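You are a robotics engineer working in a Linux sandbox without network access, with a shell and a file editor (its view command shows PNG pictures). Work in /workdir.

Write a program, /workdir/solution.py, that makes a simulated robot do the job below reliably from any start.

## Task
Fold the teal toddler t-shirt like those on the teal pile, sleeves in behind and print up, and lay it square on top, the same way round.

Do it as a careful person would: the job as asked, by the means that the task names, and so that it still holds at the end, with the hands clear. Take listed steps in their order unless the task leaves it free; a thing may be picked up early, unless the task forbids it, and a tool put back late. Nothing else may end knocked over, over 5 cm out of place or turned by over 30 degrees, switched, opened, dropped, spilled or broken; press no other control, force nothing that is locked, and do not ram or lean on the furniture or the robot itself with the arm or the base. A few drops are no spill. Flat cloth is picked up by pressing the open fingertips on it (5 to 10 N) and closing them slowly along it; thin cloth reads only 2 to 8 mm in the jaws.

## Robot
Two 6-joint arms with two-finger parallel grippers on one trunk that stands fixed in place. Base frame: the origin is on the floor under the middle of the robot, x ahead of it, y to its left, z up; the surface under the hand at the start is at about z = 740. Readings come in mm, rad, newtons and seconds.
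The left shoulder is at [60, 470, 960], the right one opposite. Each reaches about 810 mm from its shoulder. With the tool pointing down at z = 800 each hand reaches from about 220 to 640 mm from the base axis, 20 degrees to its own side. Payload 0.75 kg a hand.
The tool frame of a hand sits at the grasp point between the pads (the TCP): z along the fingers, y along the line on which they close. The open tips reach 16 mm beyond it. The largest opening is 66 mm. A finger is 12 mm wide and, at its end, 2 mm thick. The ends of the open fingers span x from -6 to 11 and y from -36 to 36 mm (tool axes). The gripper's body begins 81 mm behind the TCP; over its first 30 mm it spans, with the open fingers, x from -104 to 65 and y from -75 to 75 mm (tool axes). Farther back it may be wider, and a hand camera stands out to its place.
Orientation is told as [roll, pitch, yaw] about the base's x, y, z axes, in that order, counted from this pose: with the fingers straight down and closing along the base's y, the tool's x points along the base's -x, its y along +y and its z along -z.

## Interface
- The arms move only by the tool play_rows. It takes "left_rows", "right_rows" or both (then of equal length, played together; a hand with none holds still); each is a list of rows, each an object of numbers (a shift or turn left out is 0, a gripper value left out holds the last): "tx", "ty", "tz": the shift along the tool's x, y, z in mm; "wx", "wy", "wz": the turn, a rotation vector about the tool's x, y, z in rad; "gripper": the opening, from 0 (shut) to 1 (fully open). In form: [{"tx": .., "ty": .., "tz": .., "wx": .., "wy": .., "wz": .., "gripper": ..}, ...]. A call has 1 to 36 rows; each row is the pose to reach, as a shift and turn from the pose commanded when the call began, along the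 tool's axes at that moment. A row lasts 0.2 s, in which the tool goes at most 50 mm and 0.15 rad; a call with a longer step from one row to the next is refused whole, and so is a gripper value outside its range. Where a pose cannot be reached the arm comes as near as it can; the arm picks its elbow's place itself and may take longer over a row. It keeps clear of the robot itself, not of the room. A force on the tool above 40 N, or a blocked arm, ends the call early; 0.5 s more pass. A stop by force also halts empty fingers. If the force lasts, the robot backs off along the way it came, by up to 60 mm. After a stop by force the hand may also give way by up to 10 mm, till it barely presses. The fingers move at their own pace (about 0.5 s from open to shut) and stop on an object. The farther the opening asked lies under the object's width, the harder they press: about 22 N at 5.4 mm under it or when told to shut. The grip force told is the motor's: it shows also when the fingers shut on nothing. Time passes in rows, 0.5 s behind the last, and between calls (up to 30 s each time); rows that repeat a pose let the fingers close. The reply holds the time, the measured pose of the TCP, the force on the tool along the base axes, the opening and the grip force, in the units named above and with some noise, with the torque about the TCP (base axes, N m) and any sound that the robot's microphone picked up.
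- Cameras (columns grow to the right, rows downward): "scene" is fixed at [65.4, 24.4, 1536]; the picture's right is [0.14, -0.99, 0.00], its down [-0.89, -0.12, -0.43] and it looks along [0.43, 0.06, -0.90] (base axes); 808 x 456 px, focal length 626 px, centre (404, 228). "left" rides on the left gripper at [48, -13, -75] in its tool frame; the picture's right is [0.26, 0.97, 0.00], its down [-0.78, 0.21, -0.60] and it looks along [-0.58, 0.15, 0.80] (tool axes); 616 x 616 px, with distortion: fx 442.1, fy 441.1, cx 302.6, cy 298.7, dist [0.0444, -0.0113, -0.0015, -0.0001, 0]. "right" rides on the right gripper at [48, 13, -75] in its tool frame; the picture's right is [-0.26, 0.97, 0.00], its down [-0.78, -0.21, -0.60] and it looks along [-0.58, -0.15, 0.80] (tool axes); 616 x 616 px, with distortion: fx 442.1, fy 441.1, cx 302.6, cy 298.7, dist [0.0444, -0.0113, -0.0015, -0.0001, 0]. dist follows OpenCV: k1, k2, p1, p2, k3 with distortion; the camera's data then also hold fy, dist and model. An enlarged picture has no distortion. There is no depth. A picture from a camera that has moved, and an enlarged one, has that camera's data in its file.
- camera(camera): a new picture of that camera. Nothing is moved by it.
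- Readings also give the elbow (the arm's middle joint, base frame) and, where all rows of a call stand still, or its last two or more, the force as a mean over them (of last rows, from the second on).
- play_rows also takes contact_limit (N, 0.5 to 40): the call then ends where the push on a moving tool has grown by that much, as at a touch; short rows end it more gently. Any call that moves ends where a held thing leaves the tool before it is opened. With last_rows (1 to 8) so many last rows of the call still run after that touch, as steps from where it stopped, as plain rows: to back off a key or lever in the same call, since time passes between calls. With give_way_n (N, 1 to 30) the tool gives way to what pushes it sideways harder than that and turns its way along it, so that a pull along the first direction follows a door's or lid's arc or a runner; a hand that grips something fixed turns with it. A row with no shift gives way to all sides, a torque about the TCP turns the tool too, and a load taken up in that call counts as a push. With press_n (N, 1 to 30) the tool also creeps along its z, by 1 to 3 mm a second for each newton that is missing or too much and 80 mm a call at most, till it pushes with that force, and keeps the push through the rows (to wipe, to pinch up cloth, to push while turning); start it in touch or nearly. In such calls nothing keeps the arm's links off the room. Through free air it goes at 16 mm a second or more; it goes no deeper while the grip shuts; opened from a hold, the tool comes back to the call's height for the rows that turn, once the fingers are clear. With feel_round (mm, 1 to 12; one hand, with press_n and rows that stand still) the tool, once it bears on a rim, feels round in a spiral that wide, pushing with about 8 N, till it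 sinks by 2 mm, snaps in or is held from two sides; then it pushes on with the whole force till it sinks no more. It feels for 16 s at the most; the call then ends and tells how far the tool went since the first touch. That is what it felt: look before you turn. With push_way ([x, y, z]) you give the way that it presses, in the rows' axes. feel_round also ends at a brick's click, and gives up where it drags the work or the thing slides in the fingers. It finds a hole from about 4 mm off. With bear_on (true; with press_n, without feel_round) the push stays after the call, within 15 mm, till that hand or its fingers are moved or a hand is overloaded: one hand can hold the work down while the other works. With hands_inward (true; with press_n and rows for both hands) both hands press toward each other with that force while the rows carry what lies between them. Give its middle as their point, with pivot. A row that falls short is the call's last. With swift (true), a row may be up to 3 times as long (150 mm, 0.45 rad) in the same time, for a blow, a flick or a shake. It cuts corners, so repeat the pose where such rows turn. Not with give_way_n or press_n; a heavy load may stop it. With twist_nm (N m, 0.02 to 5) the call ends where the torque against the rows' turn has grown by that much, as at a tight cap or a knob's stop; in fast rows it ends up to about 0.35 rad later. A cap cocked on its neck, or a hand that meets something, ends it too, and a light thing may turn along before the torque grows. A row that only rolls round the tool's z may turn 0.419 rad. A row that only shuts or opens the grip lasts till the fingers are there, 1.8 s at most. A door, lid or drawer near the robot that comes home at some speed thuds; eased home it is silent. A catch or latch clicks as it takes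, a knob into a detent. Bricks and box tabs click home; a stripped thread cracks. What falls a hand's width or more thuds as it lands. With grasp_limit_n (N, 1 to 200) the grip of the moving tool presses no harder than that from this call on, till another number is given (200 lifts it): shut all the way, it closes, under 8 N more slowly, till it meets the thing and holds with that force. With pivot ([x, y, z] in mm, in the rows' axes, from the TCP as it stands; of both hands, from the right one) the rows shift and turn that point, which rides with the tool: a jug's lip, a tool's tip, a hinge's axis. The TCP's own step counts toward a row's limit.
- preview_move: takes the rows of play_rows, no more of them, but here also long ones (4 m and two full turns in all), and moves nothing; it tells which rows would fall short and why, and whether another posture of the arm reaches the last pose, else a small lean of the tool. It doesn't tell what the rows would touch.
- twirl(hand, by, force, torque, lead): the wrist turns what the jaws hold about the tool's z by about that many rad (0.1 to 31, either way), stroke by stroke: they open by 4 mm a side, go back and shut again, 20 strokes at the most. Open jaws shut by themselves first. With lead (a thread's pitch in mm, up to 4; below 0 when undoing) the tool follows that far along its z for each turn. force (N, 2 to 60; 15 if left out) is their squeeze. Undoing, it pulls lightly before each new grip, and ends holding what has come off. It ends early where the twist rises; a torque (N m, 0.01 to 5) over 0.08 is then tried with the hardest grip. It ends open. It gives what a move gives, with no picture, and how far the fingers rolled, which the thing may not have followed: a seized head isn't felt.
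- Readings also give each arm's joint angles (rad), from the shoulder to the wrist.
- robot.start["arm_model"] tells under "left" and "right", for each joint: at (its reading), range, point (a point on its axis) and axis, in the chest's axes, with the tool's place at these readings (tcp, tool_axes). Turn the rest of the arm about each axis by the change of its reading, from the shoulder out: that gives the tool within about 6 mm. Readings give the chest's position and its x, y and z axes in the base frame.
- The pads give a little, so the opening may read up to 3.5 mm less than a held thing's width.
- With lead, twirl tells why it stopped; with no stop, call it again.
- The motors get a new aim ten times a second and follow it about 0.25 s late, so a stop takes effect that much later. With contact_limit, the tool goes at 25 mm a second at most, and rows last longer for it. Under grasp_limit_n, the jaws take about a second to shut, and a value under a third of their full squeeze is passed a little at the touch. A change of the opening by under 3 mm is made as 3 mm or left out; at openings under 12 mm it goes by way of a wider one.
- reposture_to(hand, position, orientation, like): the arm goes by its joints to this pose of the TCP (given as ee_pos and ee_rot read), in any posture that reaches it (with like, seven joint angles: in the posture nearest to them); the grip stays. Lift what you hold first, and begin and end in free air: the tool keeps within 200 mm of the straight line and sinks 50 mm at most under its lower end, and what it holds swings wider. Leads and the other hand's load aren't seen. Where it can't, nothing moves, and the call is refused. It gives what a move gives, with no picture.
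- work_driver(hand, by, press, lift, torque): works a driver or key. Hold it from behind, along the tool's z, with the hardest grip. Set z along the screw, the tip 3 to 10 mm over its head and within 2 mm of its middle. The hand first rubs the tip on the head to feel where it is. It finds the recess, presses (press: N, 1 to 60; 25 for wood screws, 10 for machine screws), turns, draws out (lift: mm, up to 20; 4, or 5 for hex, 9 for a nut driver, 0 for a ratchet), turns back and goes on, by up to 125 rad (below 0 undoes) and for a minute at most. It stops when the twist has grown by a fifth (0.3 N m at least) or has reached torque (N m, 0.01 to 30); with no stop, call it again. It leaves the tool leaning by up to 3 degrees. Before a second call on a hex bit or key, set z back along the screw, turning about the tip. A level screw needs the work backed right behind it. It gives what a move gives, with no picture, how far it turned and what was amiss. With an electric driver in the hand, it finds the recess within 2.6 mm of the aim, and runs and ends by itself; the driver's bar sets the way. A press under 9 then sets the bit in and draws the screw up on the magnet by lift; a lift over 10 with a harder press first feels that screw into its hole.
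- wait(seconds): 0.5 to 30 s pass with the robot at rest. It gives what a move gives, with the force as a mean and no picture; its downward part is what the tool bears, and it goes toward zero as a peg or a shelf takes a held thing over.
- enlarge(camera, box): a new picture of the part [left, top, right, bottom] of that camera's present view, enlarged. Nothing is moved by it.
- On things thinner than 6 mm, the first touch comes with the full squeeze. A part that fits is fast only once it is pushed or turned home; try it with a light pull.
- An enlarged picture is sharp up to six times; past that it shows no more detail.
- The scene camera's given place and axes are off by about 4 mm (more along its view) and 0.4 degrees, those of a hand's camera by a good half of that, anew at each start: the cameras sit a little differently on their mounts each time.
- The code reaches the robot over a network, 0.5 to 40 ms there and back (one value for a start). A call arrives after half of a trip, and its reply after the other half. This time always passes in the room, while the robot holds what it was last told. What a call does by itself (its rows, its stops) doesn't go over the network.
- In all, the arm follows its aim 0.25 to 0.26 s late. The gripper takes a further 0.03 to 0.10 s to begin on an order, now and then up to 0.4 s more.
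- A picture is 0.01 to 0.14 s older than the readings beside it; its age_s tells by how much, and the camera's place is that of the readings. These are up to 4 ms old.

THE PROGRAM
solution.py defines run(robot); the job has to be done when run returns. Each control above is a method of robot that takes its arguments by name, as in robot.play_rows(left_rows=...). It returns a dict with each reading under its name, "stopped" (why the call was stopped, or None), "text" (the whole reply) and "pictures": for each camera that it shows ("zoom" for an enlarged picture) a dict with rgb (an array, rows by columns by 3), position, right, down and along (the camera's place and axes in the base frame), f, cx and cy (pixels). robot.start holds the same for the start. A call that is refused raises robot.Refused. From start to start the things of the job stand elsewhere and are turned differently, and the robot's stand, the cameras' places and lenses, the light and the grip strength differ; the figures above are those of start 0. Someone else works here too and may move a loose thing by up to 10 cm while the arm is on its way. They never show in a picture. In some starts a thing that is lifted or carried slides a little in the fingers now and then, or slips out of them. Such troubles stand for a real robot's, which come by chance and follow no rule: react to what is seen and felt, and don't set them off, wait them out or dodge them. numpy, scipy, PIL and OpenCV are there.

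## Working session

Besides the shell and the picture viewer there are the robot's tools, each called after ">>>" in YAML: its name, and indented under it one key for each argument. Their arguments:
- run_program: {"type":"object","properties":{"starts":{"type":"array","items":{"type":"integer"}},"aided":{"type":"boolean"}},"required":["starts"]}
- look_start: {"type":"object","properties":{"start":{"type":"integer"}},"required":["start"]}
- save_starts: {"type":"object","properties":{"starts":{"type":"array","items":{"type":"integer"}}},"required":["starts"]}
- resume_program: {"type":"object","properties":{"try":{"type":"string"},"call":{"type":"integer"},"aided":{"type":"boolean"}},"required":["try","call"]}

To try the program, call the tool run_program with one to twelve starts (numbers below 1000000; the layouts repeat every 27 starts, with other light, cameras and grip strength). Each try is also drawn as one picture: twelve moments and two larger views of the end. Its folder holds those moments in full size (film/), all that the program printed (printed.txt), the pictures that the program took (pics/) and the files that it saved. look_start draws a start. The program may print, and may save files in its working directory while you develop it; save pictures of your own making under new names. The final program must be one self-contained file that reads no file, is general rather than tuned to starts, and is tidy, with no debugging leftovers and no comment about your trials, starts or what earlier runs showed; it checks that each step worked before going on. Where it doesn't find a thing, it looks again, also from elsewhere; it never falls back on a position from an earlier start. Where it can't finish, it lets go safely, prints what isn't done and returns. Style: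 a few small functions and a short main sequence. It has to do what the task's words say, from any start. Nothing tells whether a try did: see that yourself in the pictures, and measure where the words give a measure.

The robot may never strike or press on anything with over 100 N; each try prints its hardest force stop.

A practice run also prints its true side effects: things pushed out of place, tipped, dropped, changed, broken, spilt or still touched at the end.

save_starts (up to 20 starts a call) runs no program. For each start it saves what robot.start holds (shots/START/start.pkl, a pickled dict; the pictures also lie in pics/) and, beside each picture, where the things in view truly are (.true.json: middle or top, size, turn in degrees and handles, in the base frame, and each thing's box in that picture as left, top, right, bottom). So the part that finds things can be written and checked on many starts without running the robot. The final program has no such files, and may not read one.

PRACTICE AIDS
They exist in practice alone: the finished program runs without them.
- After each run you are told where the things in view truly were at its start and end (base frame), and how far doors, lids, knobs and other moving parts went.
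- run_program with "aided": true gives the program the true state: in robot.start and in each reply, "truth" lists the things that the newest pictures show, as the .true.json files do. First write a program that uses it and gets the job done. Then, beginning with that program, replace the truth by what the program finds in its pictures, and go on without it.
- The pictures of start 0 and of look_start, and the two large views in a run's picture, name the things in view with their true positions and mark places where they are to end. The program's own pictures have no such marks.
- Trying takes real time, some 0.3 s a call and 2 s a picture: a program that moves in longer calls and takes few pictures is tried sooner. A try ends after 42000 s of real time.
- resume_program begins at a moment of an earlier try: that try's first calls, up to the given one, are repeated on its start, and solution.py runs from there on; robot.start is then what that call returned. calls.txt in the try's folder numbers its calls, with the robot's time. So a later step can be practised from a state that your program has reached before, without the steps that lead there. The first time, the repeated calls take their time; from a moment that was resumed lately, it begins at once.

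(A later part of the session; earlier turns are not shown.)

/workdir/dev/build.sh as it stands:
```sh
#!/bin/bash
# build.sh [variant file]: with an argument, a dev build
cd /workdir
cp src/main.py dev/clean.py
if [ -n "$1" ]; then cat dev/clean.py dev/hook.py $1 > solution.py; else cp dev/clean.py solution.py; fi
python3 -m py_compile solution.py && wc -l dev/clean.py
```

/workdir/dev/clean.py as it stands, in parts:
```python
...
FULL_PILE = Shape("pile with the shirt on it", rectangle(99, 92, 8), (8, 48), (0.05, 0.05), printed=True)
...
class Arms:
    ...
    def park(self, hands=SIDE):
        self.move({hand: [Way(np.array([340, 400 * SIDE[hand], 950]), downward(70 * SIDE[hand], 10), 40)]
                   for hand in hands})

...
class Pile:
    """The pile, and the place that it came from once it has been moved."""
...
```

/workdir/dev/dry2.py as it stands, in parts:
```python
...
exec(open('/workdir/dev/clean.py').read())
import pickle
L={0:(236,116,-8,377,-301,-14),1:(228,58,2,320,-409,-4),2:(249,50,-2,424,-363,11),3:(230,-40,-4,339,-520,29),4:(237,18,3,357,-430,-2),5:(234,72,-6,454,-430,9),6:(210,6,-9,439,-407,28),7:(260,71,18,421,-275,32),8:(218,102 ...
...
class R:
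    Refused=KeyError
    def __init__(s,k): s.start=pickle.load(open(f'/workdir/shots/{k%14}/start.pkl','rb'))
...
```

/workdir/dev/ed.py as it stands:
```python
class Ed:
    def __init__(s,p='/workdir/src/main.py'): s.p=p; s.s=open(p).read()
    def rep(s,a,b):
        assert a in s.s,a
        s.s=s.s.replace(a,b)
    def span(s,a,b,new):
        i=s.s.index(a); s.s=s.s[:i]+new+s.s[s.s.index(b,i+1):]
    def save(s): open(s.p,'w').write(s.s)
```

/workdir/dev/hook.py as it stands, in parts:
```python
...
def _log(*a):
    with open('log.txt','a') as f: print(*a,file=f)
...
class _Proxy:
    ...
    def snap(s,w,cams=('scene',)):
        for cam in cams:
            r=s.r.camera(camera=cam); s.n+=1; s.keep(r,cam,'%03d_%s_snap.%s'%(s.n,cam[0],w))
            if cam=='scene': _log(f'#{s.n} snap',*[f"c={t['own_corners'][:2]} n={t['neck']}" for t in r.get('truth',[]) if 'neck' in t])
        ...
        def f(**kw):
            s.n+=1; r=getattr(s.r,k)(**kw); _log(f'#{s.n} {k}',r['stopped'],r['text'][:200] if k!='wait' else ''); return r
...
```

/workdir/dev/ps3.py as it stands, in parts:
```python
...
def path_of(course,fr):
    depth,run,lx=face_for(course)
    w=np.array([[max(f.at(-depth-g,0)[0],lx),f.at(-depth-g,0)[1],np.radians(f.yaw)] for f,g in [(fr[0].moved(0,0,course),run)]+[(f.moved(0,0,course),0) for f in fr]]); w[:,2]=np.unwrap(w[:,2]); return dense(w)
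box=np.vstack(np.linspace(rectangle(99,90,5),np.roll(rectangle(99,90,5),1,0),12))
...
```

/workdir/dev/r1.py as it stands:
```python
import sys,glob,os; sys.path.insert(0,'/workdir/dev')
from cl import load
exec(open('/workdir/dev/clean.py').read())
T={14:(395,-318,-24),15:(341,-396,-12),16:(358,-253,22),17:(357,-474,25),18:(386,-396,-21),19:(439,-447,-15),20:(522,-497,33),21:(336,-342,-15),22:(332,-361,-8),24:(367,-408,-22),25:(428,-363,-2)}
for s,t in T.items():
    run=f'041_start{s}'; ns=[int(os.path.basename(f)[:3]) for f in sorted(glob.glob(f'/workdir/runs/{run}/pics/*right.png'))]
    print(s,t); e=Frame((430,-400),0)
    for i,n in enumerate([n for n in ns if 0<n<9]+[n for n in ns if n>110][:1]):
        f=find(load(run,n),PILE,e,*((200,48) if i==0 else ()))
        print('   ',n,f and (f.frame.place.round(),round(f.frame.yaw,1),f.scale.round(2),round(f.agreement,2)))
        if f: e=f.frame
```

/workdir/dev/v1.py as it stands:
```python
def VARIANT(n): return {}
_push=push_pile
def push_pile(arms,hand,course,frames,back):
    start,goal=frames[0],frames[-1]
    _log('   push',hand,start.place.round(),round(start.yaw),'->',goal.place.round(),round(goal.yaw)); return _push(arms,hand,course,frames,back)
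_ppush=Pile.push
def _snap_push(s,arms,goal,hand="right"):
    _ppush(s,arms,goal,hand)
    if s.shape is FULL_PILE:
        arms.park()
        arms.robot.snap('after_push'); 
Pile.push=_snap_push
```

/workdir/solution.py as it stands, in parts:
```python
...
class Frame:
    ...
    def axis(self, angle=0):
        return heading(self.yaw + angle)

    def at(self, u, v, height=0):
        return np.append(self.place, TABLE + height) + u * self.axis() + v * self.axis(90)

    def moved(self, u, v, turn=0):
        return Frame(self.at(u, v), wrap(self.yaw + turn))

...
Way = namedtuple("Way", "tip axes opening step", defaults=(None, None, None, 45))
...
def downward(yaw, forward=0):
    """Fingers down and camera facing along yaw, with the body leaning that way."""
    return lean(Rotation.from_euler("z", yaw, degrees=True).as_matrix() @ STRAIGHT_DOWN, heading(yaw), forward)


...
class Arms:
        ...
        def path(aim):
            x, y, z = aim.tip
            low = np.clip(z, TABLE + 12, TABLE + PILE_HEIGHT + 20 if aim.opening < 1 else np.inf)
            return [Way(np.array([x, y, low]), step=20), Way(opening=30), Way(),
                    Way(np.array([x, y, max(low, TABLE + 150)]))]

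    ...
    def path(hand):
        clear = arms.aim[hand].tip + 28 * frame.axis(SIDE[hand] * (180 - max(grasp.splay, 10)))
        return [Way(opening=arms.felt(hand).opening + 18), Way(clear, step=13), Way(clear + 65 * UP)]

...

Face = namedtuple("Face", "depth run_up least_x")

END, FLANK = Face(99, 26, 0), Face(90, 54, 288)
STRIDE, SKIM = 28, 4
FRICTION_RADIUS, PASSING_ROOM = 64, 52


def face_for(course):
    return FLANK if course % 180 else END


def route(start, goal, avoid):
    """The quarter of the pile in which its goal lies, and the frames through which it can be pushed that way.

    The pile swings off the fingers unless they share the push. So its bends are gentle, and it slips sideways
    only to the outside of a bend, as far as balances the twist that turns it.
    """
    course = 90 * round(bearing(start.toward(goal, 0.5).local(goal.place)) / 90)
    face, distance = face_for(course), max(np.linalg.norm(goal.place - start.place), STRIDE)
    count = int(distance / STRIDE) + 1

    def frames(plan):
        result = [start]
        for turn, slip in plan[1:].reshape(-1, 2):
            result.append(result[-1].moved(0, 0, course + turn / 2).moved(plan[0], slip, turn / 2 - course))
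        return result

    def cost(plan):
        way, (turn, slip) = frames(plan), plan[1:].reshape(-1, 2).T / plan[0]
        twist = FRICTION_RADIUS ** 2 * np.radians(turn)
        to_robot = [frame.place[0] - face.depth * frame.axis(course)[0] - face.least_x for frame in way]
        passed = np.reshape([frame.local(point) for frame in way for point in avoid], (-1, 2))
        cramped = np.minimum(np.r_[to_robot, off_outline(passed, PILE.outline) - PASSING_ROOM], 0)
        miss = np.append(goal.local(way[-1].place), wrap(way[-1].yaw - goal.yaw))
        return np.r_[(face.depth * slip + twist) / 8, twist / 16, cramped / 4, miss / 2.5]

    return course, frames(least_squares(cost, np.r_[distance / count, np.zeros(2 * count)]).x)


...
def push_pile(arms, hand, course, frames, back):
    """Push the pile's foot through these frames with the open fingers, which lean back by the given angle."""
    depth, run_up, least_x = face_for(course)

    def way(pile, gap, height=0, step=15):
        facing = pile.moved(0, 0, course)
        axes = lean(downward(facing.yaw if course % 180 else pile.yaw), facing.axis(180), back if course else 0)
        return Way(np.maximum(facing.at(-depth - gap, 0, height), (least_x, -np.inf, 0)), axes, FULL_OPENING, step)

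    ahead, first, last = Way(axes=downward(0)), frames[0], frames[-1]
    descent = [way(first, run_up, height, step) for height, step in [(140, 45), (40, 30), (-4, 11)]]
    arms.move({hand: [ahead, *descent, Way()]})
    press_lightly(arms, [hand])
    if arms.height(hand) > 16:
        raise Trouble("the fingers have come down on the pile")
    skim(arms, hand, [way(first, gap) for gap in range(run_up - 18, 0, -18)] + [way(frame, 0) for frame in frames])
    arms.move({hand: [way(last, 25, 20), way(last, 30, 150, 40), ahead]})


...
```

```bash
cd /workdir; python3 - <<'E'
import sys; sys.path.insert(0,'dev')
from ed import Ed
e=Ed()
e.span('Face = namedtuple','def route(','''Face = namedtuple("Face", "depth run_up least_x")

STRIDE, SKIM = 28, 4
FRICTION_RADIUS, PASSING_ROOM = 64, 52


def face_of(pile, course):
    """The side on which the pile is pushed. A hand at a flank needs more room from the robot the more it is turned."""
    return Face(90, 54, 268 + abs(pile.yaw)) if course % 180 else Face(99, 26, 0)


''')
e.rep("    face, distance = face_for(course), max(np.linalg.norm(goal.place - start.place), STRIDE)\n","    depth, distance = face_of(start, course).depth, max(np.linalg.norm(goal.place - start.place), STRIDE)\n")
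e.rep("[frame.place[0] - face.depth * frame.axis(course)[0] - face.least_x for frame in way]","[frame.place[0] - depth * frame.axis(course)[0] - face_of(frame, course).least_x for frame in way]")
e.rep("(face.depth * slip + twist)","(depth * slip + twist)")
e.rep('''    depth, run_up, least_x = face_for(course)

    def way(pile, gap, height=0, step=15):
        facing = pile.moved(0, 0, course)
''','''    def way(pile, gap, height=0, step=15):
        facing, (depth, _, least_x) = pile.moved(0, 0, course), face_of(pile, course)
''')
e.rep('''    ahead, first, last = Way(axes=downward(0)), frames[0], frames[-1]
''','''    ahead, first, last = Way(axes=downward(0)), frames[0], frames[-1]
    run_up = face_of(first, course).run_up
''')
e.save()
s=open('dev/ps3.py').read()
s=s.replace("depth,run,lx=face_for(course)","depth,run,lx=face_of(fr[0],course)").replace("max(f.at(-depth-g,0)[0],lx)","max(f.at(-depth-g,0)[0],face_of(f.moved(0,0,-course),course).least_x)")
open('dev/ps3.py','w').write(s)
E
dev/build.sh; awk 'length>120' solution.py; python3 dev/ps3.py | cut -c1-170 & timeout 570 python3 dev/dry2.py 2>&1 | sed "s/'\(left\|right\) plate': ([0-9.]*, '[0-9]*lay_on_pile.release'),\? \?//g" | grep -v '{}'; wait; python3 - <<'E'
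import re
s=open('/workdir/dev/r1.py').read()
exec(s)
E
```

```text
913 dev/clean.py
(396, -324, -23) stable 0.985 13 [335. -45.] 12 t 0.16 clear 45 yaws -23..27 miss [-0.  0.]  left to [ 378. -194.] 10 -90 -90 miss [-0. -0.] 1
(389, -398, -21) stable 0.995 9 [333. -36.] 9 t 0.25 clear 46 yaws -21..22 miss [0. 0.]  left to [ 365. -189.] 12 -90 -90 miss [-0. -0.] 1
(431, -444, -17) stable 1.0 14 [335. -48.] 14 t 0.53 clear 47 yaws -17..27 miss [0. 0.]  left to [ 373. -179.] 19 -90 -90 miss [-0. -0.] 1
(363, -399, -24) stable 0.995 5 [332. -25.] 5 t 0.26 clear 46 yaws -24..17 miss [0. 0.]  left to [ 353. -184.] 8 -90 -90 miss [-0. -0.] 1
(444, -385, -11) stable 0.995 15 [336. -52.] 15 t 0.31 clear 46 yaws -11..31 miss [-0.  0.]  left to [ 379. -179.] 22 -90 -90 miss [-0. -0.] 1
(522, -497, 34) stable 0.99 15 [336. -52.] 15 t 0.30 clear 61 yaws 15..34 miss [-0.  0.]  left to [ 373. -181.] 20 -90 -90 miss [-0. -0.] 0
(520, -500, -24) stable 0.98 15 [336. -52.] 15 t 1.06 clear 47 yaws -24..44 miss [-0.  0.]  left to [ 383. -179.] 32 -90 -90 miss [-0. -0.] 1
(470, -330, -24) stable 0.83 15 [336. -52.] 15 t 0.29 clear 43 yaws -24..55 miss [-1.  1.]  left to [ 402. -189.] 31 -90 -90 miss [-0. -1.] 2
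(339, -520, 29) stable 0.99 0 [331. -14.] 1 t 0.35 clear 60 yaws -10..29 miss [-0.  0.]  left to [ 326. -175.] -5 -90 -90 miss [ 0. -0.] -1
(320, -409, -4) stable 1.0 -2 [331.  -8.] -2 t 0.16 clear 59 yaws -4..-0 miss [0. 0.]  left to [ 327. -168.] -1 -90 -90 miss [-0. -0.] 0
(330, -350, 33) stable 0.99 -1 [331. -12.] 0 t 0.17 clear 60 yaws -13..33 miss [-1.  0.]  left to [ 321. -193.] 1 -90 -90 miss [ 2. -1.] -6
(330, -350, -24) stable 1.0 0 [331. -12.] 0 t 0.22 clear 46 yaws -24..10 miss [0. 0.]  left to [ 339. -194.] -1 -90 -90 miss [-0. -0.] 1
(480, -430, 20) stable 1.0 15 [336. -52.] 15 t 0.12 clear 54 yaws 15..22 miss [0. 0.]  left to [ 375. -181.] 22 -90 -90 miss [-0. -0.] 0
(520, -400, 0) stable 0.995 15 [336. -52.] 15 t 0.24 clear 47 yaws 0..45 miss [-0.  0.]  left to [ 382. -175.] 34 -90 -90 miss [-0. -0.] 1
(520, -350, 30) stable 1.0 15 [336. -52.] 15 t 0.21 clear 47 yaws 15..39 miss [-0.  0.]  left to [ 384. -180.] 36 -90 -90 miss [-0. -0.] 0
corrections
[ 6 34] 1.0
3 261 {'right plate': (3.4, '135put_back.push.push_pile')}
8 245 {'right table': (14.2, '63meet_pile.bring.slide')}
15 239 {'right table': (14.9, '59meet_pile.bring.slide')}
17 257 {'right plate': (12.9, '131put_back.push.push_pile')}
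31 262 {'right table': (14.9, '16centre.bring.slide')}
34 250 {'right plate': (5.8, '111put_back.push.push_pile')}
36 243 {'right plate': (-0.5, '108put_back.push.push_pile')}
37 251 {'right plate': (3.4, '123put_back.push.push_pile')}
14 (395, -318, -24)
    4 (array([ 396., -328.]), -23.3, array([0.96, 0.95]), np.float64(1.0))
    6 (array([ 395., -324.]), -23.0, array([0.96, 0.96]), np.float64(1.0))
    126 (array([ 396., -324.]), -22.9, array([0.96, 0.96]), np.float64(1.0))
15 (341, -396, -12)
    4 (array([ 333., -378.]), -12.6, array([0.93, 1.  ]), np.float64(0.96))
    6 (array([ 329., -386.]), -13.2, array([0.96, 0.99]), np.float64(1.0))
    127 (array([ 329., -386.]), -13.3, array([0.97, 0.99]), np.float64(1.0))
16 (358, -253, 22)
    4 (array([ 386., -277.]), 21.7, array([0.99, 0.9 ]), np.float64(0.99))
    6 (array([ 371., -264.]), 21.3, array([0.93, 0.92]), np.float64(1.0))
    143 (array([ 391., -349.]), 15.4, array([0.94, 0.94]), np.float64(1.0))
17 (357, -474, 25)
    4 (array([ 365., -460.]), 25.7, array([0.95, 0.98]), np.float64(1.0))
    6 (array([ 359., -469.]), 24.7, array([0.94, 0.95]), np.float64(1.0))
    128 (array([ 360., -470.]), 24.5, array([0.95, 0.95]), np.float64(1.0))
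18 (386, -396, -21)
    4 (array([ 394., -395.]), -20.4, array([0.95, 0.97]), np.float64(1.0))
    6 (array([ 389., -397.]), -20.7, array([0.94, 0.95]), np.float64(1.0))
    125 (array([ 389., -398.]), -20.6, array([0.94, 0.95]), np.float64(1.0))
19 (439, -447, -15)
    4 (array([ 427., -437.]), -16.2, array([0.94, 0.98]), np.float64(1.0))
    6 (array([ 431., -443.]), -17.1, array([0.94, 0.96]), np.float64(1.0))
    125 (array([ 431., -444.]), -17.0, array([0.94, 0.96]), np.float64(1.0))
20 (522, -497, 33)
    4 (array([ 539., -521.]), 35.7, array([0.98, 1.06]), np.float64(1.0))
    7 (array([ 522., -515.]), 36.0, array([0.95, 0.95]), np.float64(1.0))
    132 (array([ 521., -513.]), 36.9, array([0.95, 0.96]), np.float64(1.0))
21 (336, -342, -15)
    4 (array([ 338., -335.]), -11.5, array([1.  , 0.97]), np.float64(1.0))
    6 (array([ 339., -333.]), -10.5, array([0.94, 0.96]), np.float64(1.0))
    127 (array([ 340., -334.]), -11.1, array([0.94, 0.95]), np.float64(1.0))
22 (332, -361, -8)
    4 (array([ 323., -378.]), -6.1, array([1.  , 0.97]), np.float64(1.0))
    6 (array([ 326., -370.]), -4.4, array([0.95, 0.95]), np.float64(1.0))
    126 (array([ 327., -370.]), -4.1, array([0.95, 0.96]), np.float64(1.0))
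24 (367, -408, -22)
    4 (array([ 361., -390.]), -22.8, array([0.97, 0.99]), np.float64(1.0))
    6 (array([ 361., -399.]), -24.1, array([0.96, 0.98]), np.float64(1.0))
    129 (array([ 363., -399.]), -24.4, array([0.96, 0.98]), np.float64(1.0))
25 (428, -363, -2)
    4 (array([ 420., -381.]), -2.3, array([0.95, 0.96]), np.float64(1.0))
    6 (array([ 422., -376.]), -1.2, array([0.95, 0.95]), np.float64(1.0))
    129 (array([ 422., -376.]), -1.2, array([0.94, 0.95]), np.float64(1.0))
```

```bash
cd /workdir; cp src/main.py dev/main_042.py; dev/build.sh dev/v1.py
```

```text
913 dev/clean.py
```

>>> run_program:
  starts: [19,24,20,41,42,43,44,45,46,51,381,389]
  aided: true

```text
start 19: the program ran to its end; ended at 172 s after 117 calls; force stops 0; side effects: none; picture: runs/042_start19/film.png
truly, at the start (base frame, mm): teal toddler t-shirt middle [442.0, 53.0, 742.0], its own corners (two of the hem, then the upper outer ends) [[237.0, -98.0, 742.0], [236.0, 203.0, 743.0], [542.0, 284.0, 743.0], [544.0, -177.0, 743.0]], the middle of its top edge [622.0, 54.0, 742.0], 100% lying open; folded teal t-shirt middle [437.0, -449.0, 770.0], turned -104.0 degrees; folded teal t-shirt middle [441.0, -446.0, 750.0], turned -107.0 degrees
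truly, at the end (base frame, mm): teal toddler t-shirt middle [577.0, 19.0, 752.0], its own corners (two of the hem, then the upper outer ends) [[652.0, 67.0, 749.0], [662.0, 19.0, 752.0], [576.0, -26.0, 749.0], [538.0, 53.0, 751.0]], the middle of its top edge [671.0, 39.0, 748.0], 28% lying open; folded teal t-shirt middle [437.0, -449.0, 770.0], turned -104.0 degrees; folded teal t-shirt middle [441.0, -446.0, 750.0], turned -107.0 degrees

start 24: the program ran to its end; ended at 173 s after 117 calls; force stops 0; side effects: none; picture: runs/042_start24/film.png
truly, at the start (base frame, mm): teal toddler t-shirt middle [412.0, 22.0, 742.0], its own corners (two of the hem, then the upper outer ends) [[196.0, -113.0, 742.0], [219.0, 187.0, 743.0], [530.0, 244.0, 743.0], [495.0, -216.0, 743.0]], the middle of its top edge [591.0, 8.0, 742.0], 100% lying open; folded teal t-shirt middle [365.0, -409.0, 770.0], turned -111.0 degrees; folded teal t-shirt middle [369.0, -407.0, 750.0], turned -114.0 degrees
truly, at the end (base frame, mm): teal toddler t-shirt middle [573.0, -5.0, 752.0], its own corners (two of the hem, then the upper outer ends) [[658.0, 37.0, 750.0], [643.0, -18.0, 755.0], [572.0, 6.0, 745.0], [528.0, 46.0, 749.0]], the middle of its top edge [679.0, 2.0, 742.0], 28% lying open; folded teal t-shirt middle [365.0, -409.0, 770.0], turned -111.0 degrees; folded teal t-shirt middle [369.0, -407.0, 750.0], turned -114.0 degrees

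start 20: the program ran to its end; ended at 204 s after 127 calls; force stops 0; side effects: none; picture: runs/042_start20/film.png
truly, at the start (base frame, mm): teal toddler t-shirt middle [461.0, -88.0, 742.0], its own corners (two of the hem, then the upper outer ends) [[233.0, -201.0, 742.0], [285.0, 96.0, 742.0], [600.0, 122.0, 743.0], [521.0, -332.0, 743.0]], the middle of its top edge [638.0, -119.0, 742.0], 100% lying open; folded teal t-shirt middle [522.0, -499.0, 770.0], turned -56.0 degrees; folded teal t-shirt middle [522.0, -495.0, 750.0], turned -59.0 degrees
truly, at the end (base frame, mm): teal toddler t-shirt middle [569.0, 4.0, 752.0], its own corners (two of the hem, then the upper outer ends) [[612.0, 52.0, 748.0], [643.0, -13.0, 751.0], [573.0, -23.0, 745.0], [532.0, 48.0, 754.0]], the middle of its top edge [673.0, 26.0, 750.0], 31% lying open; folded teal t-shirt middle [522.0, -499.0, 770.0], turned -56.0 degrees; folded teal t-shirt middle [522.0, -495.0, 750.0], turned -59.0 degrees

start 41: the program ran to its end; ended at 193 s after 130 calls; force stops 0; side effects: none; picture: runs/042_start41/film.png
truly, at the start (base frame, mm): teal toddler t-shirt middle [438.0, 70.0, 742.0], its own corners (two of the hem, then the upper outer ends) [[281.0, -130.0, 742.0], [199.0, 159.0, 742.0], [472.0, 319.0, 743.0], [598.0, -124.0, 743.0]], the middle of its top edge [611.0, 119.0, 742.0], 100% lying open; folded teal t-shirt middle [394.0, -319.0, 770.0], turned -113.0 degrees; folded teal t-shirt middle [396.0, -317.0, 750.0], turned -116.0 degrees
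truly, at the end (base frame, mm): teal toddler t-shirt middle [587.0, 2.0, 751.0], its own corners (two of the hem, then the upper outer ends) [[658.0, 46.0, 749.0], [665.0, -20.0, 749.0], [569.0, -32.0, 747.0], [558.0, 39.0, 749.0]], the middle of its top edge [690.0, 11.0, 742.0], 30% lying open; folded teal t-shirt middle [374.0, -355.0, 770.0], turned -117.0 degrees; folded teal t-shirt middle [379.0, -351.0, 750.0], turned -118.0 degrees

start 42: the program ran to its end; ended at 179 s after 122 calls; force stops 0; side effects: none; picture: runs/042_start42/film.png
truly, at the start (base frame, mm): teal toddler t-shirt middle [438.0, 12.0, 742.0], its own corners (two of the hem, then the upper outer ends) [[234.0, -140.0, 742.0], [232.0, 162.0, 743.0], [538.0, 243.0, 743.0], [540.0, -218.0, 743.0]], the middle of its top edge [618.0, 13.0, 742.0], 100% lying open; folded teal t-shirt middle [339.0, -398.0, 770.0], turned -101.0 degrees; folded teal t-shirt middle [344.0, -394.0, 750.0], turned -104.0 degrees
truly, at the end (base frame, mm): teal toddler t-shirt middle [578.0, -9.0, 753.0], its own corners (two of the hem, then the upper outer ends) [[652.0, 4.0, 749.0], [646.0, -40.0, 748.0], [564.0, -17.0, 745.0], [547.0, 12.0, 747.0]], the middle of its top edge [682.0, -10.0, 757.0], 28% lying open; folded teal t-shirt middle [339.0, -398.0, 770.0], turned -101.0 degrees; folded teal t-shirt middle [344.0, -394.0, 750.0], turned -104.0 degrees

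start 43: the program ran to its end; ended at 202 s after 135 calls; force stops 0; side effects: pressed pile was pushed out of place; picture: runs/042_start43/film.png
truly, at the start (base frame, mm): teal toddler t-shirt middle [423.0, 110.0, 742.0], its own corners (two of the hem, then the upper outer ends) [[264.0, -89.0, 742.0], [186.0, 202.0, 743.0], [460.0, 359.0, 743.0], [580.0, -86.0, 743.0]], the middle of its top edge [596.0, 157.0, 742.0], 100% lying open; folded teal t-shirt middle [357.0, -259.0, 770.0], turned -67.0 degrees; folded teal t-shirt middle [359.0, -249.0, 750.0], turned -69.0 degrees
truly, at the end (base frame, mm): teal toddler t-shirt middle [573.0, 0.0, 752.0], its own corners (two of the hem, then the upper outer ends) [[637.0, 53.0, 750.0], [658.0, -18.0, 750.0], [569.0, -10.0, 753.0], [563.0, 32.0, 758.0]], the middle of its top edge [675.0, 16.0, 742.0], 30% lying open; folded teal t-shirt middle [384.0, -350.0, 770.0], turned -72.0 degrees; folded teal t-shirt middle [388.0, -336.0, 750.0], turned -73.0 degrees

start 44: the program ran to its end; ended at 174 s after 119 calls; force stops 0; side effects: none; picture: runs/042_start44/film.png
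truly, at the start (base frame, mm): teal toddler t-shirt middle [436.0, -52.0, 742.0], its own corners (two of the hem, then the upper outer ends) [[275.0, -249.0, 742.0], [200.0, 43.0, 743.0], [476.0, 197.0, 743.0], [591.0, -249.0, 743.0]], the middle of its top edge [610.0, -7.0, 742.0], 100% lying open; folded teal t-shirt middle [357.0, -478.0, 770.0], turned -64.0 degrees; folded teal t-shirt middle [358.0, -469.0, 750.0], turned -66.0 degrees
truly, at the end (base frame, mm): teal toddler t-shirt middle [568.0, -2.0, 752.0], its own corners (two of the hem, then the upper outer ends) [[653.0, 40.0, 752.0], [654.0, -23.0, 749.0], [553.0, -13.0, 745.0], [536.0, 27.0, 745.0]], the middle of its top edge [664.0, 8.0, 748.0], 28% lying open; folded teal t-shirt middle [357.0, -478.0, 770.0], turned -64.0 degrees; folded teal t-shirt middle [358.0, -469.0, 750.0], turned -66.0 degrees

start 45: the program ran to its end; ended at 178 s after 119 calls; force stops 0; side effects: none; picture: runs/042_start45/film.png
truly, at the start (base frame, mm): teal toddler t-shirt middle [407.0, -26.0, 742.0], its own corners (two of the hem, then the upper outer ends) [[192.0, -162.0, 742.0], [213.0, 138.0, 743.0], [524.0, 196.0, 743.0], [492.0, -263.0, 743.0]], the middle of its top edge [586.0, -39.0, 742.0], 100% lying open; folded teal t-shirt middle [385.0, -397.0, 770.0], turned -110.0 degrees; folded teal t-shirt middle [388.0, -395.0, 750.0], turned -112.0 degrees
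truly, at the end (base frame, mm): teal toddler t-shirt middle [576.0, 0.0, 751.0], its own corners (two of the hem, then the upper outer ends) [[643.0, 41.0, 750.0], [656.0, -40.0, 748.0], [588.0, 4.0, 745.0], [542.0, 33.0, 748.0]], the middle of its top edge [652.0, 14.0, 747.0], 31% lying open; folded teal t-shirt middle [385.0, -397.0, 770.0], turned -110.0 degrees; folded teal t-shirt middle [388.0, -395.0, 750.0], turned -112.0 degrees

start 46: the program ran to its end; ended at 176 s after 117 calls; force stops 0; side effects: none; picture: runs/042_start46/film.png
truly, at the start (base frame, mm): teal toddler t-shirt middle [442.0, 53.0, 742.0], its own corners (two of the hem, then the upper outer ends) [[237.0, -98.0, 742.0], [236.0, 203.0, 743.0], [542.0, 284.0, 743.0], [544.0, -177.0, 743.0]], the middle of its top edge [622.0, 54.0, 742.0], 100% lying open; folded teal t-shirt middle [437.0, -449.0, 770.0], turned -104.0 degrees; folded teal t-shirt middle [441.0, -446.0, 750.0], turned -107.0 degrees
truly, at the end (base frame, mm): teal toddler t-shirt middle [574.0, 19.0, 752.0], its own corners (two of the hem, then the upper outer ends) [[640.0, 67.0, 750.0], [653.0, -57.0, 750.0], [589.0, -20.0, 752.0], [533.0, 63.0, 749.0]], the middle of its top edge [673.0, 48.0, 742.0], 30% lying open; folded teal t-shirt middle [437.0, -449.0, 770.0], turned -104.0 degrees; folded teal t-shirt middle [441.0, -446.0, 750.0], turned -107.0 degrees

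start 51: the program ran to its end; ended at 178 s after 119 calls; force stops 0; side effects: none; picture: runs/042_start51/film.png
truly, at the start (base frame, mm): teal toddler t-shirt middle [412.0, 22.0, 742.0], its own corners (two of the hem, then the upper outer ends) [[196.0, -113.0, 742.0], [219.0, 187.0, 743.0], [530.0, 244.0, 743.0], [495.0, -215.0, 743.0]], the middle of its top edge [591.0, 8.0, 742.0], 100% lying open; folded teal t-shirt middle [366.0, -409.0, 770.0], turned -111.0 degrees; folded teal t-shirt middle [369.0, -407.0, 750.0], turned -114.0 degrees
truly, at the end (base frame, mm): teal toddler t-shirt middle [576.0, -2.0, 752.0], its own corners (two of the hem, then the upper outer ends) [[657.0, 39.0, 752.0], [662.0, -62.0, 746.0], [575.0, 11.0, 752.0], [561.0, 45.0, 749.0]], the middle of its top edge [672.0, 1.0, 757.0], 27% lying open; folded teal t-shirt middle [366.0, -409.0, 770.0], turned -111.0 degrees; folded teal t-shirt middle [369.0, -407.0, 750.0], turned -114.0 degrees

start 381: the program ran to its end; ended at 184 s after 122 calls; force stops 0; side effects: none; picture: runs/042_start381/film.png
truly, at the start (base frame, mm): teal toddler t-shirt middle [435.0, -54.0, 742.0], its own corners (two of the hem, then the upper outer ends) [[220.0, -191.0, 742.0], [241.0, 110.0, 742.0], [551.0, 168.0, 743.0], [520.0, -291.0, 743.0]], the middle of its top edge [614.0, -67.0, 742.0], 100% lying open; folded teal t-shirt middle [339.0, -520.0, 770.0], turned -61.0 degrees; folded teal t-shirt middle [339.0, -513.0, 750.0], turned -63.0 degrees
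truly, at the end (base frame, mm): teal toddler t-shirt middle [584.0, -13.0, 751.0], its own corners (two of the hem, then the upper outer ends) [[656.0, 18.0, 749.0], [661.0, -47.0, 749.0], [580.0, -44.0, 749.0], [575.0, 20.0, 754.0]], the middle of its top edge [685.0, -16.0, 742.0], 30% lying open; folded teal t-shirt middle [339.0, -520.0, 770.0], turned -61.0 degrees; folded teal t-shirt middle [339.0, -513.0, 750.0], turned -63.0 degrees

start 389: the program ran to its end; ended at 180 s after 119 calls; force stops 0; side effects: none; picture: runs/042_start389/film.png
truly, at the start (base frame, mm): teal toddler t-shirt middle [437.0, 115.0, 742.0], its own corners (two of the hem, then the upper outer ends) [[239.0, -45.0, 742.0], [225.0, 256.0, 742.0], [527.0, 350.0, 743.0], [549.0, -110.0, 743.0]], the middle of its top edge [617.0, 124.0, 742.0], 100% lying open; folded teal t-shirt middle [446.0, -387.0, 770.0], turned -96.0 degrees; folded teal t-shirt middle [451.0, -383.0, 750.0], turned -99.0 degrees
truly, at the end (base frame, mm): teal toddler t-shirt middle [565.0, 14.0, 751.0], its own corners (two of the hem, then the upper outer ends) [[634.0, 66.0, 750.0], [646.0, 5.0, 749.0], [549.0, 16.0, 748.0], [562.0, 16.0, 745.0]], the middle of its top edge [665.0, 32.0, 742.0], 29% lying open; folded teal t-shirt middle [446.0, -387.0, 770.0], turned -96.0 degrees; folded teal t-shirt middle [451.0, -383.0, 750.0], turned -99.0 degrees
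```

```bash
cd /workdir; tail -n 8 runs/042_start19/log.txt | cut -c1-200; for d in runs/042_*; do grep -h "Error\|TROUBLE" $d/log.txt | cut -c1-140; done | sort | uniq -c; grep -h "   push" runs/042_*/log.txt
```

```text
    ~~~~~~~^^^^^^^^^^^^^^^^^^^^^^^^^^^^^^^^^^^^^^^^^^^^^^^^^^^^^^^^^
  File "solution.py", line 748, in attempt
    return step(arms, *arguments)
  File "solution.py", line 703, in fetch
    self.push(arms, goal, avoid=[corner])
    ~~~~~~~~~^^^^^^^^^^^^^^^^^^^^^^^^^^^^
TypeError: _snap_push() got an unexpected keyword argument 'avoid'

     12 TypeError: _snap_push() got an unexpected keyword argument 'avoid'
   push right [ 392. -324.] -23 -> [ 383. -346.] -23
   push right [ 370. -267.] 22 -> [ 398. -337.] 22
```

```bash
cd /workdir; cat > dev/v1.py <<'E'
def VARIANT(n): return {}
_push=push_pile
def push_pile(arms,hand,course,frames,back):
    start,goal=frames[0],frames[-1]
    _log('   push',hand,start.place.round(),round(start.yaw),'->',goal.place.round(),round(goal.yaw)); return _push(arms,hand,course,frames,back)
_ppush=Pile.push
def _snap_push(s,arms,*a,**k):
    _ppush(s,arms,*a,**k)
    if s.shape is FULL_PILE:
        arms.park()
        arms.robot.snap('after_push')
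Pile.push=_snap_push
E
sed "s#^import pickle#import pickle; _log=print; exec(open('/workdir/dev/v1.py').read())#; s#    Refused=KeyError#    Refused=KeyError; snap=lambda *a:None#" dev/dry2.py > /tmp/dry_v1.py; dev/build.sh dev/v1.py; python3 /tmp/dry_v1.py ONLY=19; python3 /tmp/dry_v1.py ONLY=16
```

```text
913 dev/clean.py
   push right [ 437. -449.] -14 -> [336. -50.] 15
   push left [336. -50.] 14 -> [ 375. -182.] 19
   push right [ 375. -182.] 19 -> [ 437. -449.] -13
19 255 {'left plate': (6.2, '94lay_on_pile.release')}
   push right [ 357. -259.] 23 -> [ 383. -319.] 23
   push right [ 383. -319.] 23 -> [ 401. -363.] 23
   push right [ 401. -363.] 23 -> [334. -44.] 12
   push left [334. -44.] 12 -> [ 351. -177.] 7
   push right [ 351. -177.] 7 -> [ 358. -259.] 22
16 281 {'left plate': (7.1, '111lay_on_pile.release')}
```

>>> run_program:
  starts: [19,24,20,41,42,43,44,45,46,51,381,389]
  aided: true

```text
start 19: the program ran to its end; ended at 290 s after 205 calls; force stops 0; side effects: none; picture: runs/043_start19/film.png
truly, at the start (base frame, mm): teal toddler t-shirt middle [442.0, 53.0, 742.0], its own corners (two of the hem, then the upper outer ends) [[237.0, -98.0, 742.0], [236.0, 203.0, 743.0], [542.0, 284.0, 743.0], [544.0, -177.0, 743.0]], the middle of its top edge [622.0, 54.0, 742.0], 100% lying open; folded teal t-shirt middle [437.0, -449.0, 770.0], turned -104.0 degrees; folded teal t-shirt middle [441.0, -446.0, 750.0], turned -107.0 degrees
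truly, at the end (base frame, mm): teal toddler t-shirt middle [416.0, -436.0, 793.0], its own corners (two of the hem, then the upper outer ends) [[497.0, -435.0, 789.0], [498.0, -486.0, 790.0], [400.0, -451.0, 791.0], [399.0, -376.0, 793.0]], the middle of its top edge [511.0, -463.0, 788.0], 29% lying open; folded teal t-shirt middle [425.0, -441.0, 770.0], turned -102.0 degrees; folded teal t-shirt middle [432.0, -442.0, 750.0], turned -104.0 degrees

start 24: the program ran to its end; ended at 288 s after 207 calls; force stops 0; side effects: none; picture: runs/043_start24/film.png
truly, at the start (base frame, mm): teal toddler t-shirt middle [412.0, 22.0, 742.0], its own corners (two of the hem, then the upper outer ends) [[196.0, -113.0, 742.0], [219.0, 187.0, 743.0], [530.0, 244.0, 743.0], [495.0, -216.0, 743.0]], the middle of its top edge [591.0, 8.0, 742.0], 100% lying open; folded teal t-shirt middle [365.0, -409.0, 770.0], turned -111.0 degrees; folded teal t-shirt middle [369.0, -407.0, 750.0], turned -114.0 degrees
truly, at the end (base frame, mm): teal toddler t-shirt middle [352.0, -402.0, 792.0], its own corners (two of the hem, then the upper outer ends) [[445.0, -415.0, 789.0], [428.0, -452.0, 790.0], [335.0, -411.0, 786.0], [352.0, -359.0, 786.0]], the middle of its top edge [434.0, -444.0, 792.0], 29% lying open; folded teal t-shirt middle [365.0, -397.0, 770.0], turned -112.0 degrees; folded teal t-shirt middle [363.0, -401.0, 750.0], turned -112.0 degrees

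start 20: the program ran to its end; ended at 325 s after 226 calls; force stops 0; side effects: none; picture: runs/043_start20/film.png
truly, at the start (base frame, mm): teal toddler t-shirt middle [461.0, -88.0, 742.0], its own corners (two of the hem, then the upper outer ends) [[233.0, -201.0, 742.0], [285.0, 96.0, 742.0], [600.0, 122.0, 743.0], [521.0, -332.0, 743.0]], the middle of its top edge [638.0, -119.0, 742.0], 100% lying open; folded teal t-shirt middle [522.0, -499.0, 770.0], turned -56.0 degrees; folded teal t-shirt middle [522.0, -495.0, 750.0], turned -59.0 degrees
truly, at the end (base frame, mm): teal toddler t-shirt middle [506.0, -524.0, 792.0], its own corners (two of the hem, then the upper outer ends) [[568.0, -459.0, 790.0], [590.0, -518.0, 790.0], [528.0, -525.0, 785.0], [462.0, -474.0, 789.0]], the middle of its top edge [589.0, -473.0, 785.0], 30% lying open; folded teal t-shirt middle [511.0, -513.0, 770.0], turned -64.0 degrees; folded teal t-shirt middle [512.0, -512.0, 750.0], turned -63.0 degrees

start 41: the program ran to its end; ended at 308 s after 213 calls; force stops 0; side effects: none; picture: runs/043_start41/film.png
truly, at the start (base frame, mm): teal toddler t-shirt middle [438.0, 70.0, 742.0], its own corners (two of the hem, then the upper outer ends) [[281.0, -130.0, 742.0], [199.0, 159.0, 742.0], [472.0, 319.0, 743.0], [598.0, -124.0, 743.0]], the middle of its top edge [611.0, 119.0, 742.0], 100% lying open; folded teal t-shirt middle [394.0, -319.0, 770.0], turned -113.0 degrees; folded teal t-shirt middle [396.0, -317.0, 750.0], turned -116.0 degrees
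truly, at the end (base frame, mm): teal toddler t-shirt middle [375.0, -320.0, 791.0], its own corners (two of the hem, then the upper outer ends) [[460.0, -313.0, 790.0], [426.0, -389.0, 789.0], [372.0, -339.0, 785.0], [385.0, -305.0, 786.0]], the middle of its top edge [470.0, -362.0, 785.0], 32% lying open; folded teal t-shirt middle [390.0, -329.0, 750.0], turned -116.0 degrees

start 42: the program ran to its end; ended at 302 s after 220 calls; force stops 0; side effects: none; picture: runs/043_start42/film.png
truly, at the start (base frame, mm): teal toddler t-shirt middle [438.0, 12.0, 742.0], its own corners (two of the hem, then the upper outer ends) [[234.0, -140.0, 742.0], [232.0, 162.0, 743.0], [538.0, 243.0, 743.0], [540.0, -218.0, 743.0]], the middle of its top edge [618.0, 13.0, 742.0], 100% lying open; folded teal t-shirt middle [339.0, -398.0, 770.0], turned -101.0 degrees; folded teal t-shirt middle [344.0, -394.0, 750.0], turned -104.0 degrees
truly, at the end (base frame, mm): teal toddler t-shirt middle [347.0, -393.0, 792.0], its own corners (two of the hem, then the upper outer ends) [[434.0, -382.0, 790.0], [411.0, -441.0, 789.0], [348.0, -405.0, 788.0], [319.0, -361.0, 786.0]], the middle of its top edge [447.0, -403.0, 783.0], 30% lying open; folded teal t-shirt middle [359.0, -382.0, 770.0], turned -97.0 degrees; folded teal t-shirt middle [364.0, -384.0, 750.0], turned -97.0 degrees

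start 43: the program ran to its end; ended at 318 s after 217 calls; force stops 0; side effects: none; picture: runs/043_start43/film.png
truly, at the start (base frame, mm): teal toddler t-shirt middle [423.0, 110.0, 742.0], its own corners (two of the hem, then the upper outer ends) [[264.0, -89.0, 742.0], [186.0, 202.0, 743.0], [460.0, 359.0, 743.0], [580.0, -86.0, 743.0]], the middle of its top edge [596.0, 157.0, 742.0], 100% lying open; folded teal t-shirt middle [357.0, -259.0, 770.0], turned -67.0 degrees; folded teal t-shirt middle [359.0, -249.0, 750.0], turned -69.0 degrees
truly, at the end (base frame, mm): teal toddler t-shirt middle [351.0, -280.0, 792.0], its own corners (two of the hem, then the upper outer ends) [[422.0, -220.0, 790.0], [448.0, -304.0, 790.0], [355.0, -319.0, 785.0], [311.0, -244.0, 795.0]], the middle of its top edge [448.0, -254.0, 782.0], 30% lying open; folded teal t-shirt middle [370.0, -279.0, 770.0], turned -73.0 degrees; folded teal t-shirt middle [376.0, -271.0, 750.0], turned -73.0 degrees

start 44: the program ran to its end; ended at 300 s after 214 calls; force stops 0; side effects: none; picture: runs/043_start44/film.png
truly, at the start (base frame, mm): teal toddler t-shirt middle [436.0, -52.0, 742.0], its own corners (two of the hem, then the upper outer ends) [[275.0, -249.0, 742.0], [200.0, 43.0, 743.0], [476.0, 197.0, 743.0], [591.0, -249.0, 743.0]], the middle of its top edge [610.0, -7.0, 742.0], 100% lying open; folded teal t-shirt middle [357.0, -478.0, 770.0], turned -64.0 degrees; folded teal t-shirt middle [358.0, -469.0, 750.0], turned -66.0 degrees
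truly, at the end (base frame, mm): teal toddler t-shirt middle [369.0, -480.0, 792.0], its own corners (two of the hem, then the upper outer ends) [[437.0, -417.0, 789.0], [458.0, -481.0, 795.0], [371.0, -507.0, 797.0], [326.0, -455.0, 788.0]], the middle of its top edge [461.0, -448.0, 787.0], 30% lying open; folded teal t-shirt middle [376.0, -469.0, 770.0], turned -68.0 degrees; folded teal t-shirt middle [377.0, -466.0, 750.0], turned -68.0 degrees

start 45: the program ran to its end; ended at 290 s after 206 calls; force stops 0; side effects: none; picture: runs/043_start45/film.png
truly, at the start (base frame, mm): teal toddler t-shirt middle [407.0, -26.0, 742.0], its own corners (two of the hem, then the upper outer ends) [[192.0, -162.0, 742.0], [213.0, 138.0, 743.0], [524.0, 196.0, 743.0], [492.0, -263.0, 743.0]], the middle of its top edge [586.0, -39.0, 742.0], 100% lying open; folded teal t-shirt middle [385.0, -397.0, 770.0], turned -110.0 degrees; folded teal t-shirt middle [388.0, -395.0, 750.0], turned -112.0 degrees
truly, at the end (base frame, mm): teal toddler t-shirt middle [362.0, -407.0, 791.0], its own corners (two of the hem, then the upper outer ends) [[454.0, -415.0, 790.0], [419.0, -475.0, 791.0], [358.0, -414.0, 786.0], [379.0, -399.0, 786.0]], the middle of its top edge [445.0, -445.0, 788.0], 31% lying open; folded teal t-shirt middle [377.0, -402.0, 770.0], turned -112.0 degrees; folded teal t-shirt middle [376.0, -405.0, 750.0], turned -113.0 degrees

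start 46: the program ran to its end; ended at 287 s after 207 calls; force stops 0; side effects: none; picture: runs/043_start46/film.png
truly, at the start (base frame, mm): teal toddler t-shirt middle [442.0, 53.0, 742.0], its own corners (two of the hem, then the upper outer ends) [[237.0, -98.0, 742.0], [236.0, 203.0, 743.0], [542.0, 284.0, 743.0], [544.0, -177.0, 743.0]], the middle of its top edge [622.0, 54.0, 742.0], 100% lying open; folded teal t-shirt middle [437.0, -449.0, 770.0], turned -104.0 degrees; folded teal t-shirt middle [441.0, -446.0, 750.0], turned -107.0 degrees
truly, at the end (base frame, mm): teal toddler t-shirt middle [421.0, -442.0, 792.0], its own corners (two of the hem, then the upper outer ends) [[510.0, -440.0, 789.0], [489.0, -485.0, 790.0], [410.0, -463.0, 790.0], [410.0, -413.0, 786.0]], the middle of its top edge [514.0, -458.0, 793.0], 30% lying open; folded teal t-shirt middle [434.0, -440.0, 770.0], turned -103.0 degrees; folded teal t-shirt middle [436.0, -441.0, 750.0], turned -104.0 degrees

start 51: the program ran to its end; ended at 291 s after 205 calls; force stops 0; side effects: none; picture: runs/043_start51/film.png
truly, at the start (base frame, mm): teal toddler t-shirt middle [412.0, 22.0, 742.0], its own corners (two of the hem, then the upper outer ends) [[196.0, -113.0, 742.0], [219.0, 187.0, 743.0], [530.0, 244.0, 743.0], [495.0, -215.0, 743.0]], the middle of its top edge [591.0, 8.0, 742.0], 100% lying open; folded teal t-shirt middle [366.0, -409.0, 770.0], turned -111.0 degrees; folded teal t-shirt middle [369.0, -407.0, 750.0], turned -114.0 degrees
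truly, at the end (base frame, mm): teal toddler t-shirt middle [360.0, -400.0, 792.0], its own corners (two of the hem, then the upper outer ends) [[454.0, -408.0, 789.0], [436.0, -469.0, 791.0], [362.0, -408.0, 786.0], [346.0, -348.0, 789.0]], the middle of its top edge [441.0, -444.0, 787.0], 30% lying open; folded teal t-shirt middle [372.0, -405.0, 770.0], turned -110.0 degrees; folded teal t-shirt middle [371.0, -406.0, 750.0], turned -112.0 degrees

start 381: the program ran to its end; ended at 343 s after 244 calls; force stops 0; side effects: none; picture: runs/043_start381/film.png
truly, at the start (base frame, mm): teal toddler t-shirt middle [435.0, -54.0, 742.0], its own corners (two of the hem, then the upper outer ends) [[220.0, -191.0, 742.0], [241.0, 110.0, 742.0], [551.0, 168.0, 743.0], [520.0, -291.0, 743.0]], the middle of its top edge [614.0, -67.0, 742.0], 100% lying open; folded teal t-shirt middle [339.0, -520.0, 770.0], turned -61.0 degrees; folded teal t-shirt middle [339.0, -513.0, 750.0], turned -63.0 degrees
truly, at the end (base frame, mm): teal toddler t-shirt middle [320.0, -544.0, 792.0], its own corners (two of the hem, then the upper outer ends) [[373.0, -456.0, 789.0], [417.0, -539.0, 789.0], [341.0, -581.0, 787.0], [269.0, -499.0, 790.0]], the middle of its top edge [402.0, -496.0, 788.0], 30% lying open; folded teal t-shirt middle [327.0, -538.0, 770.0], turned -60.0 degrees; folded teal t-shirt middle [328.0, -538.0, 750.0], turned -60.0 degrees

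start 389: the program ran to its end; ended at 290 s after 206 calls; force stops 0; side effects: none; picture: runs/043_start389/film.png
truly, at the start (base frame, mm): teal toddler t-shirt middle [437.0, 115.0, 742.0], its own corners (two of the hem, then the upper outer ends) [[239.0, -45.0, 742.0], [225.0, 256.0, 742.0], [527.0, 350.0, 743.0], [549.0, -110.0, 743.0]], the middle of its top edge [617.0, 124.0, 742.0], 100% lying open; folded teal t-shirt middle [446.0, -387.0, 770.0], turned -96.0 degrees; folded teal t-shirt middle [451.0, -383.0, 750.0], turned -99.0 degrees
truly, at the end (base frame, mm): teal toddler t-shirt middle [434.0, -371.0, 792.0], its own corners (two of the hem, then the upper outer ends) [[522.0, -342.0, 790.0], [520.0, -403.0, 790.0], [430.0, -365.0, 793.0], [437.0, -328.0, 790.0]], the middle of its top edge [528.0, -393.0, 790.0], 29% lying open; folded teal t-shirt middle [442.0, -373.0, 770.0], turned -96.0 degrees; folded teal t-shirt middle [448.0, -374.0, 750.0], turned -96.0 degrees
```

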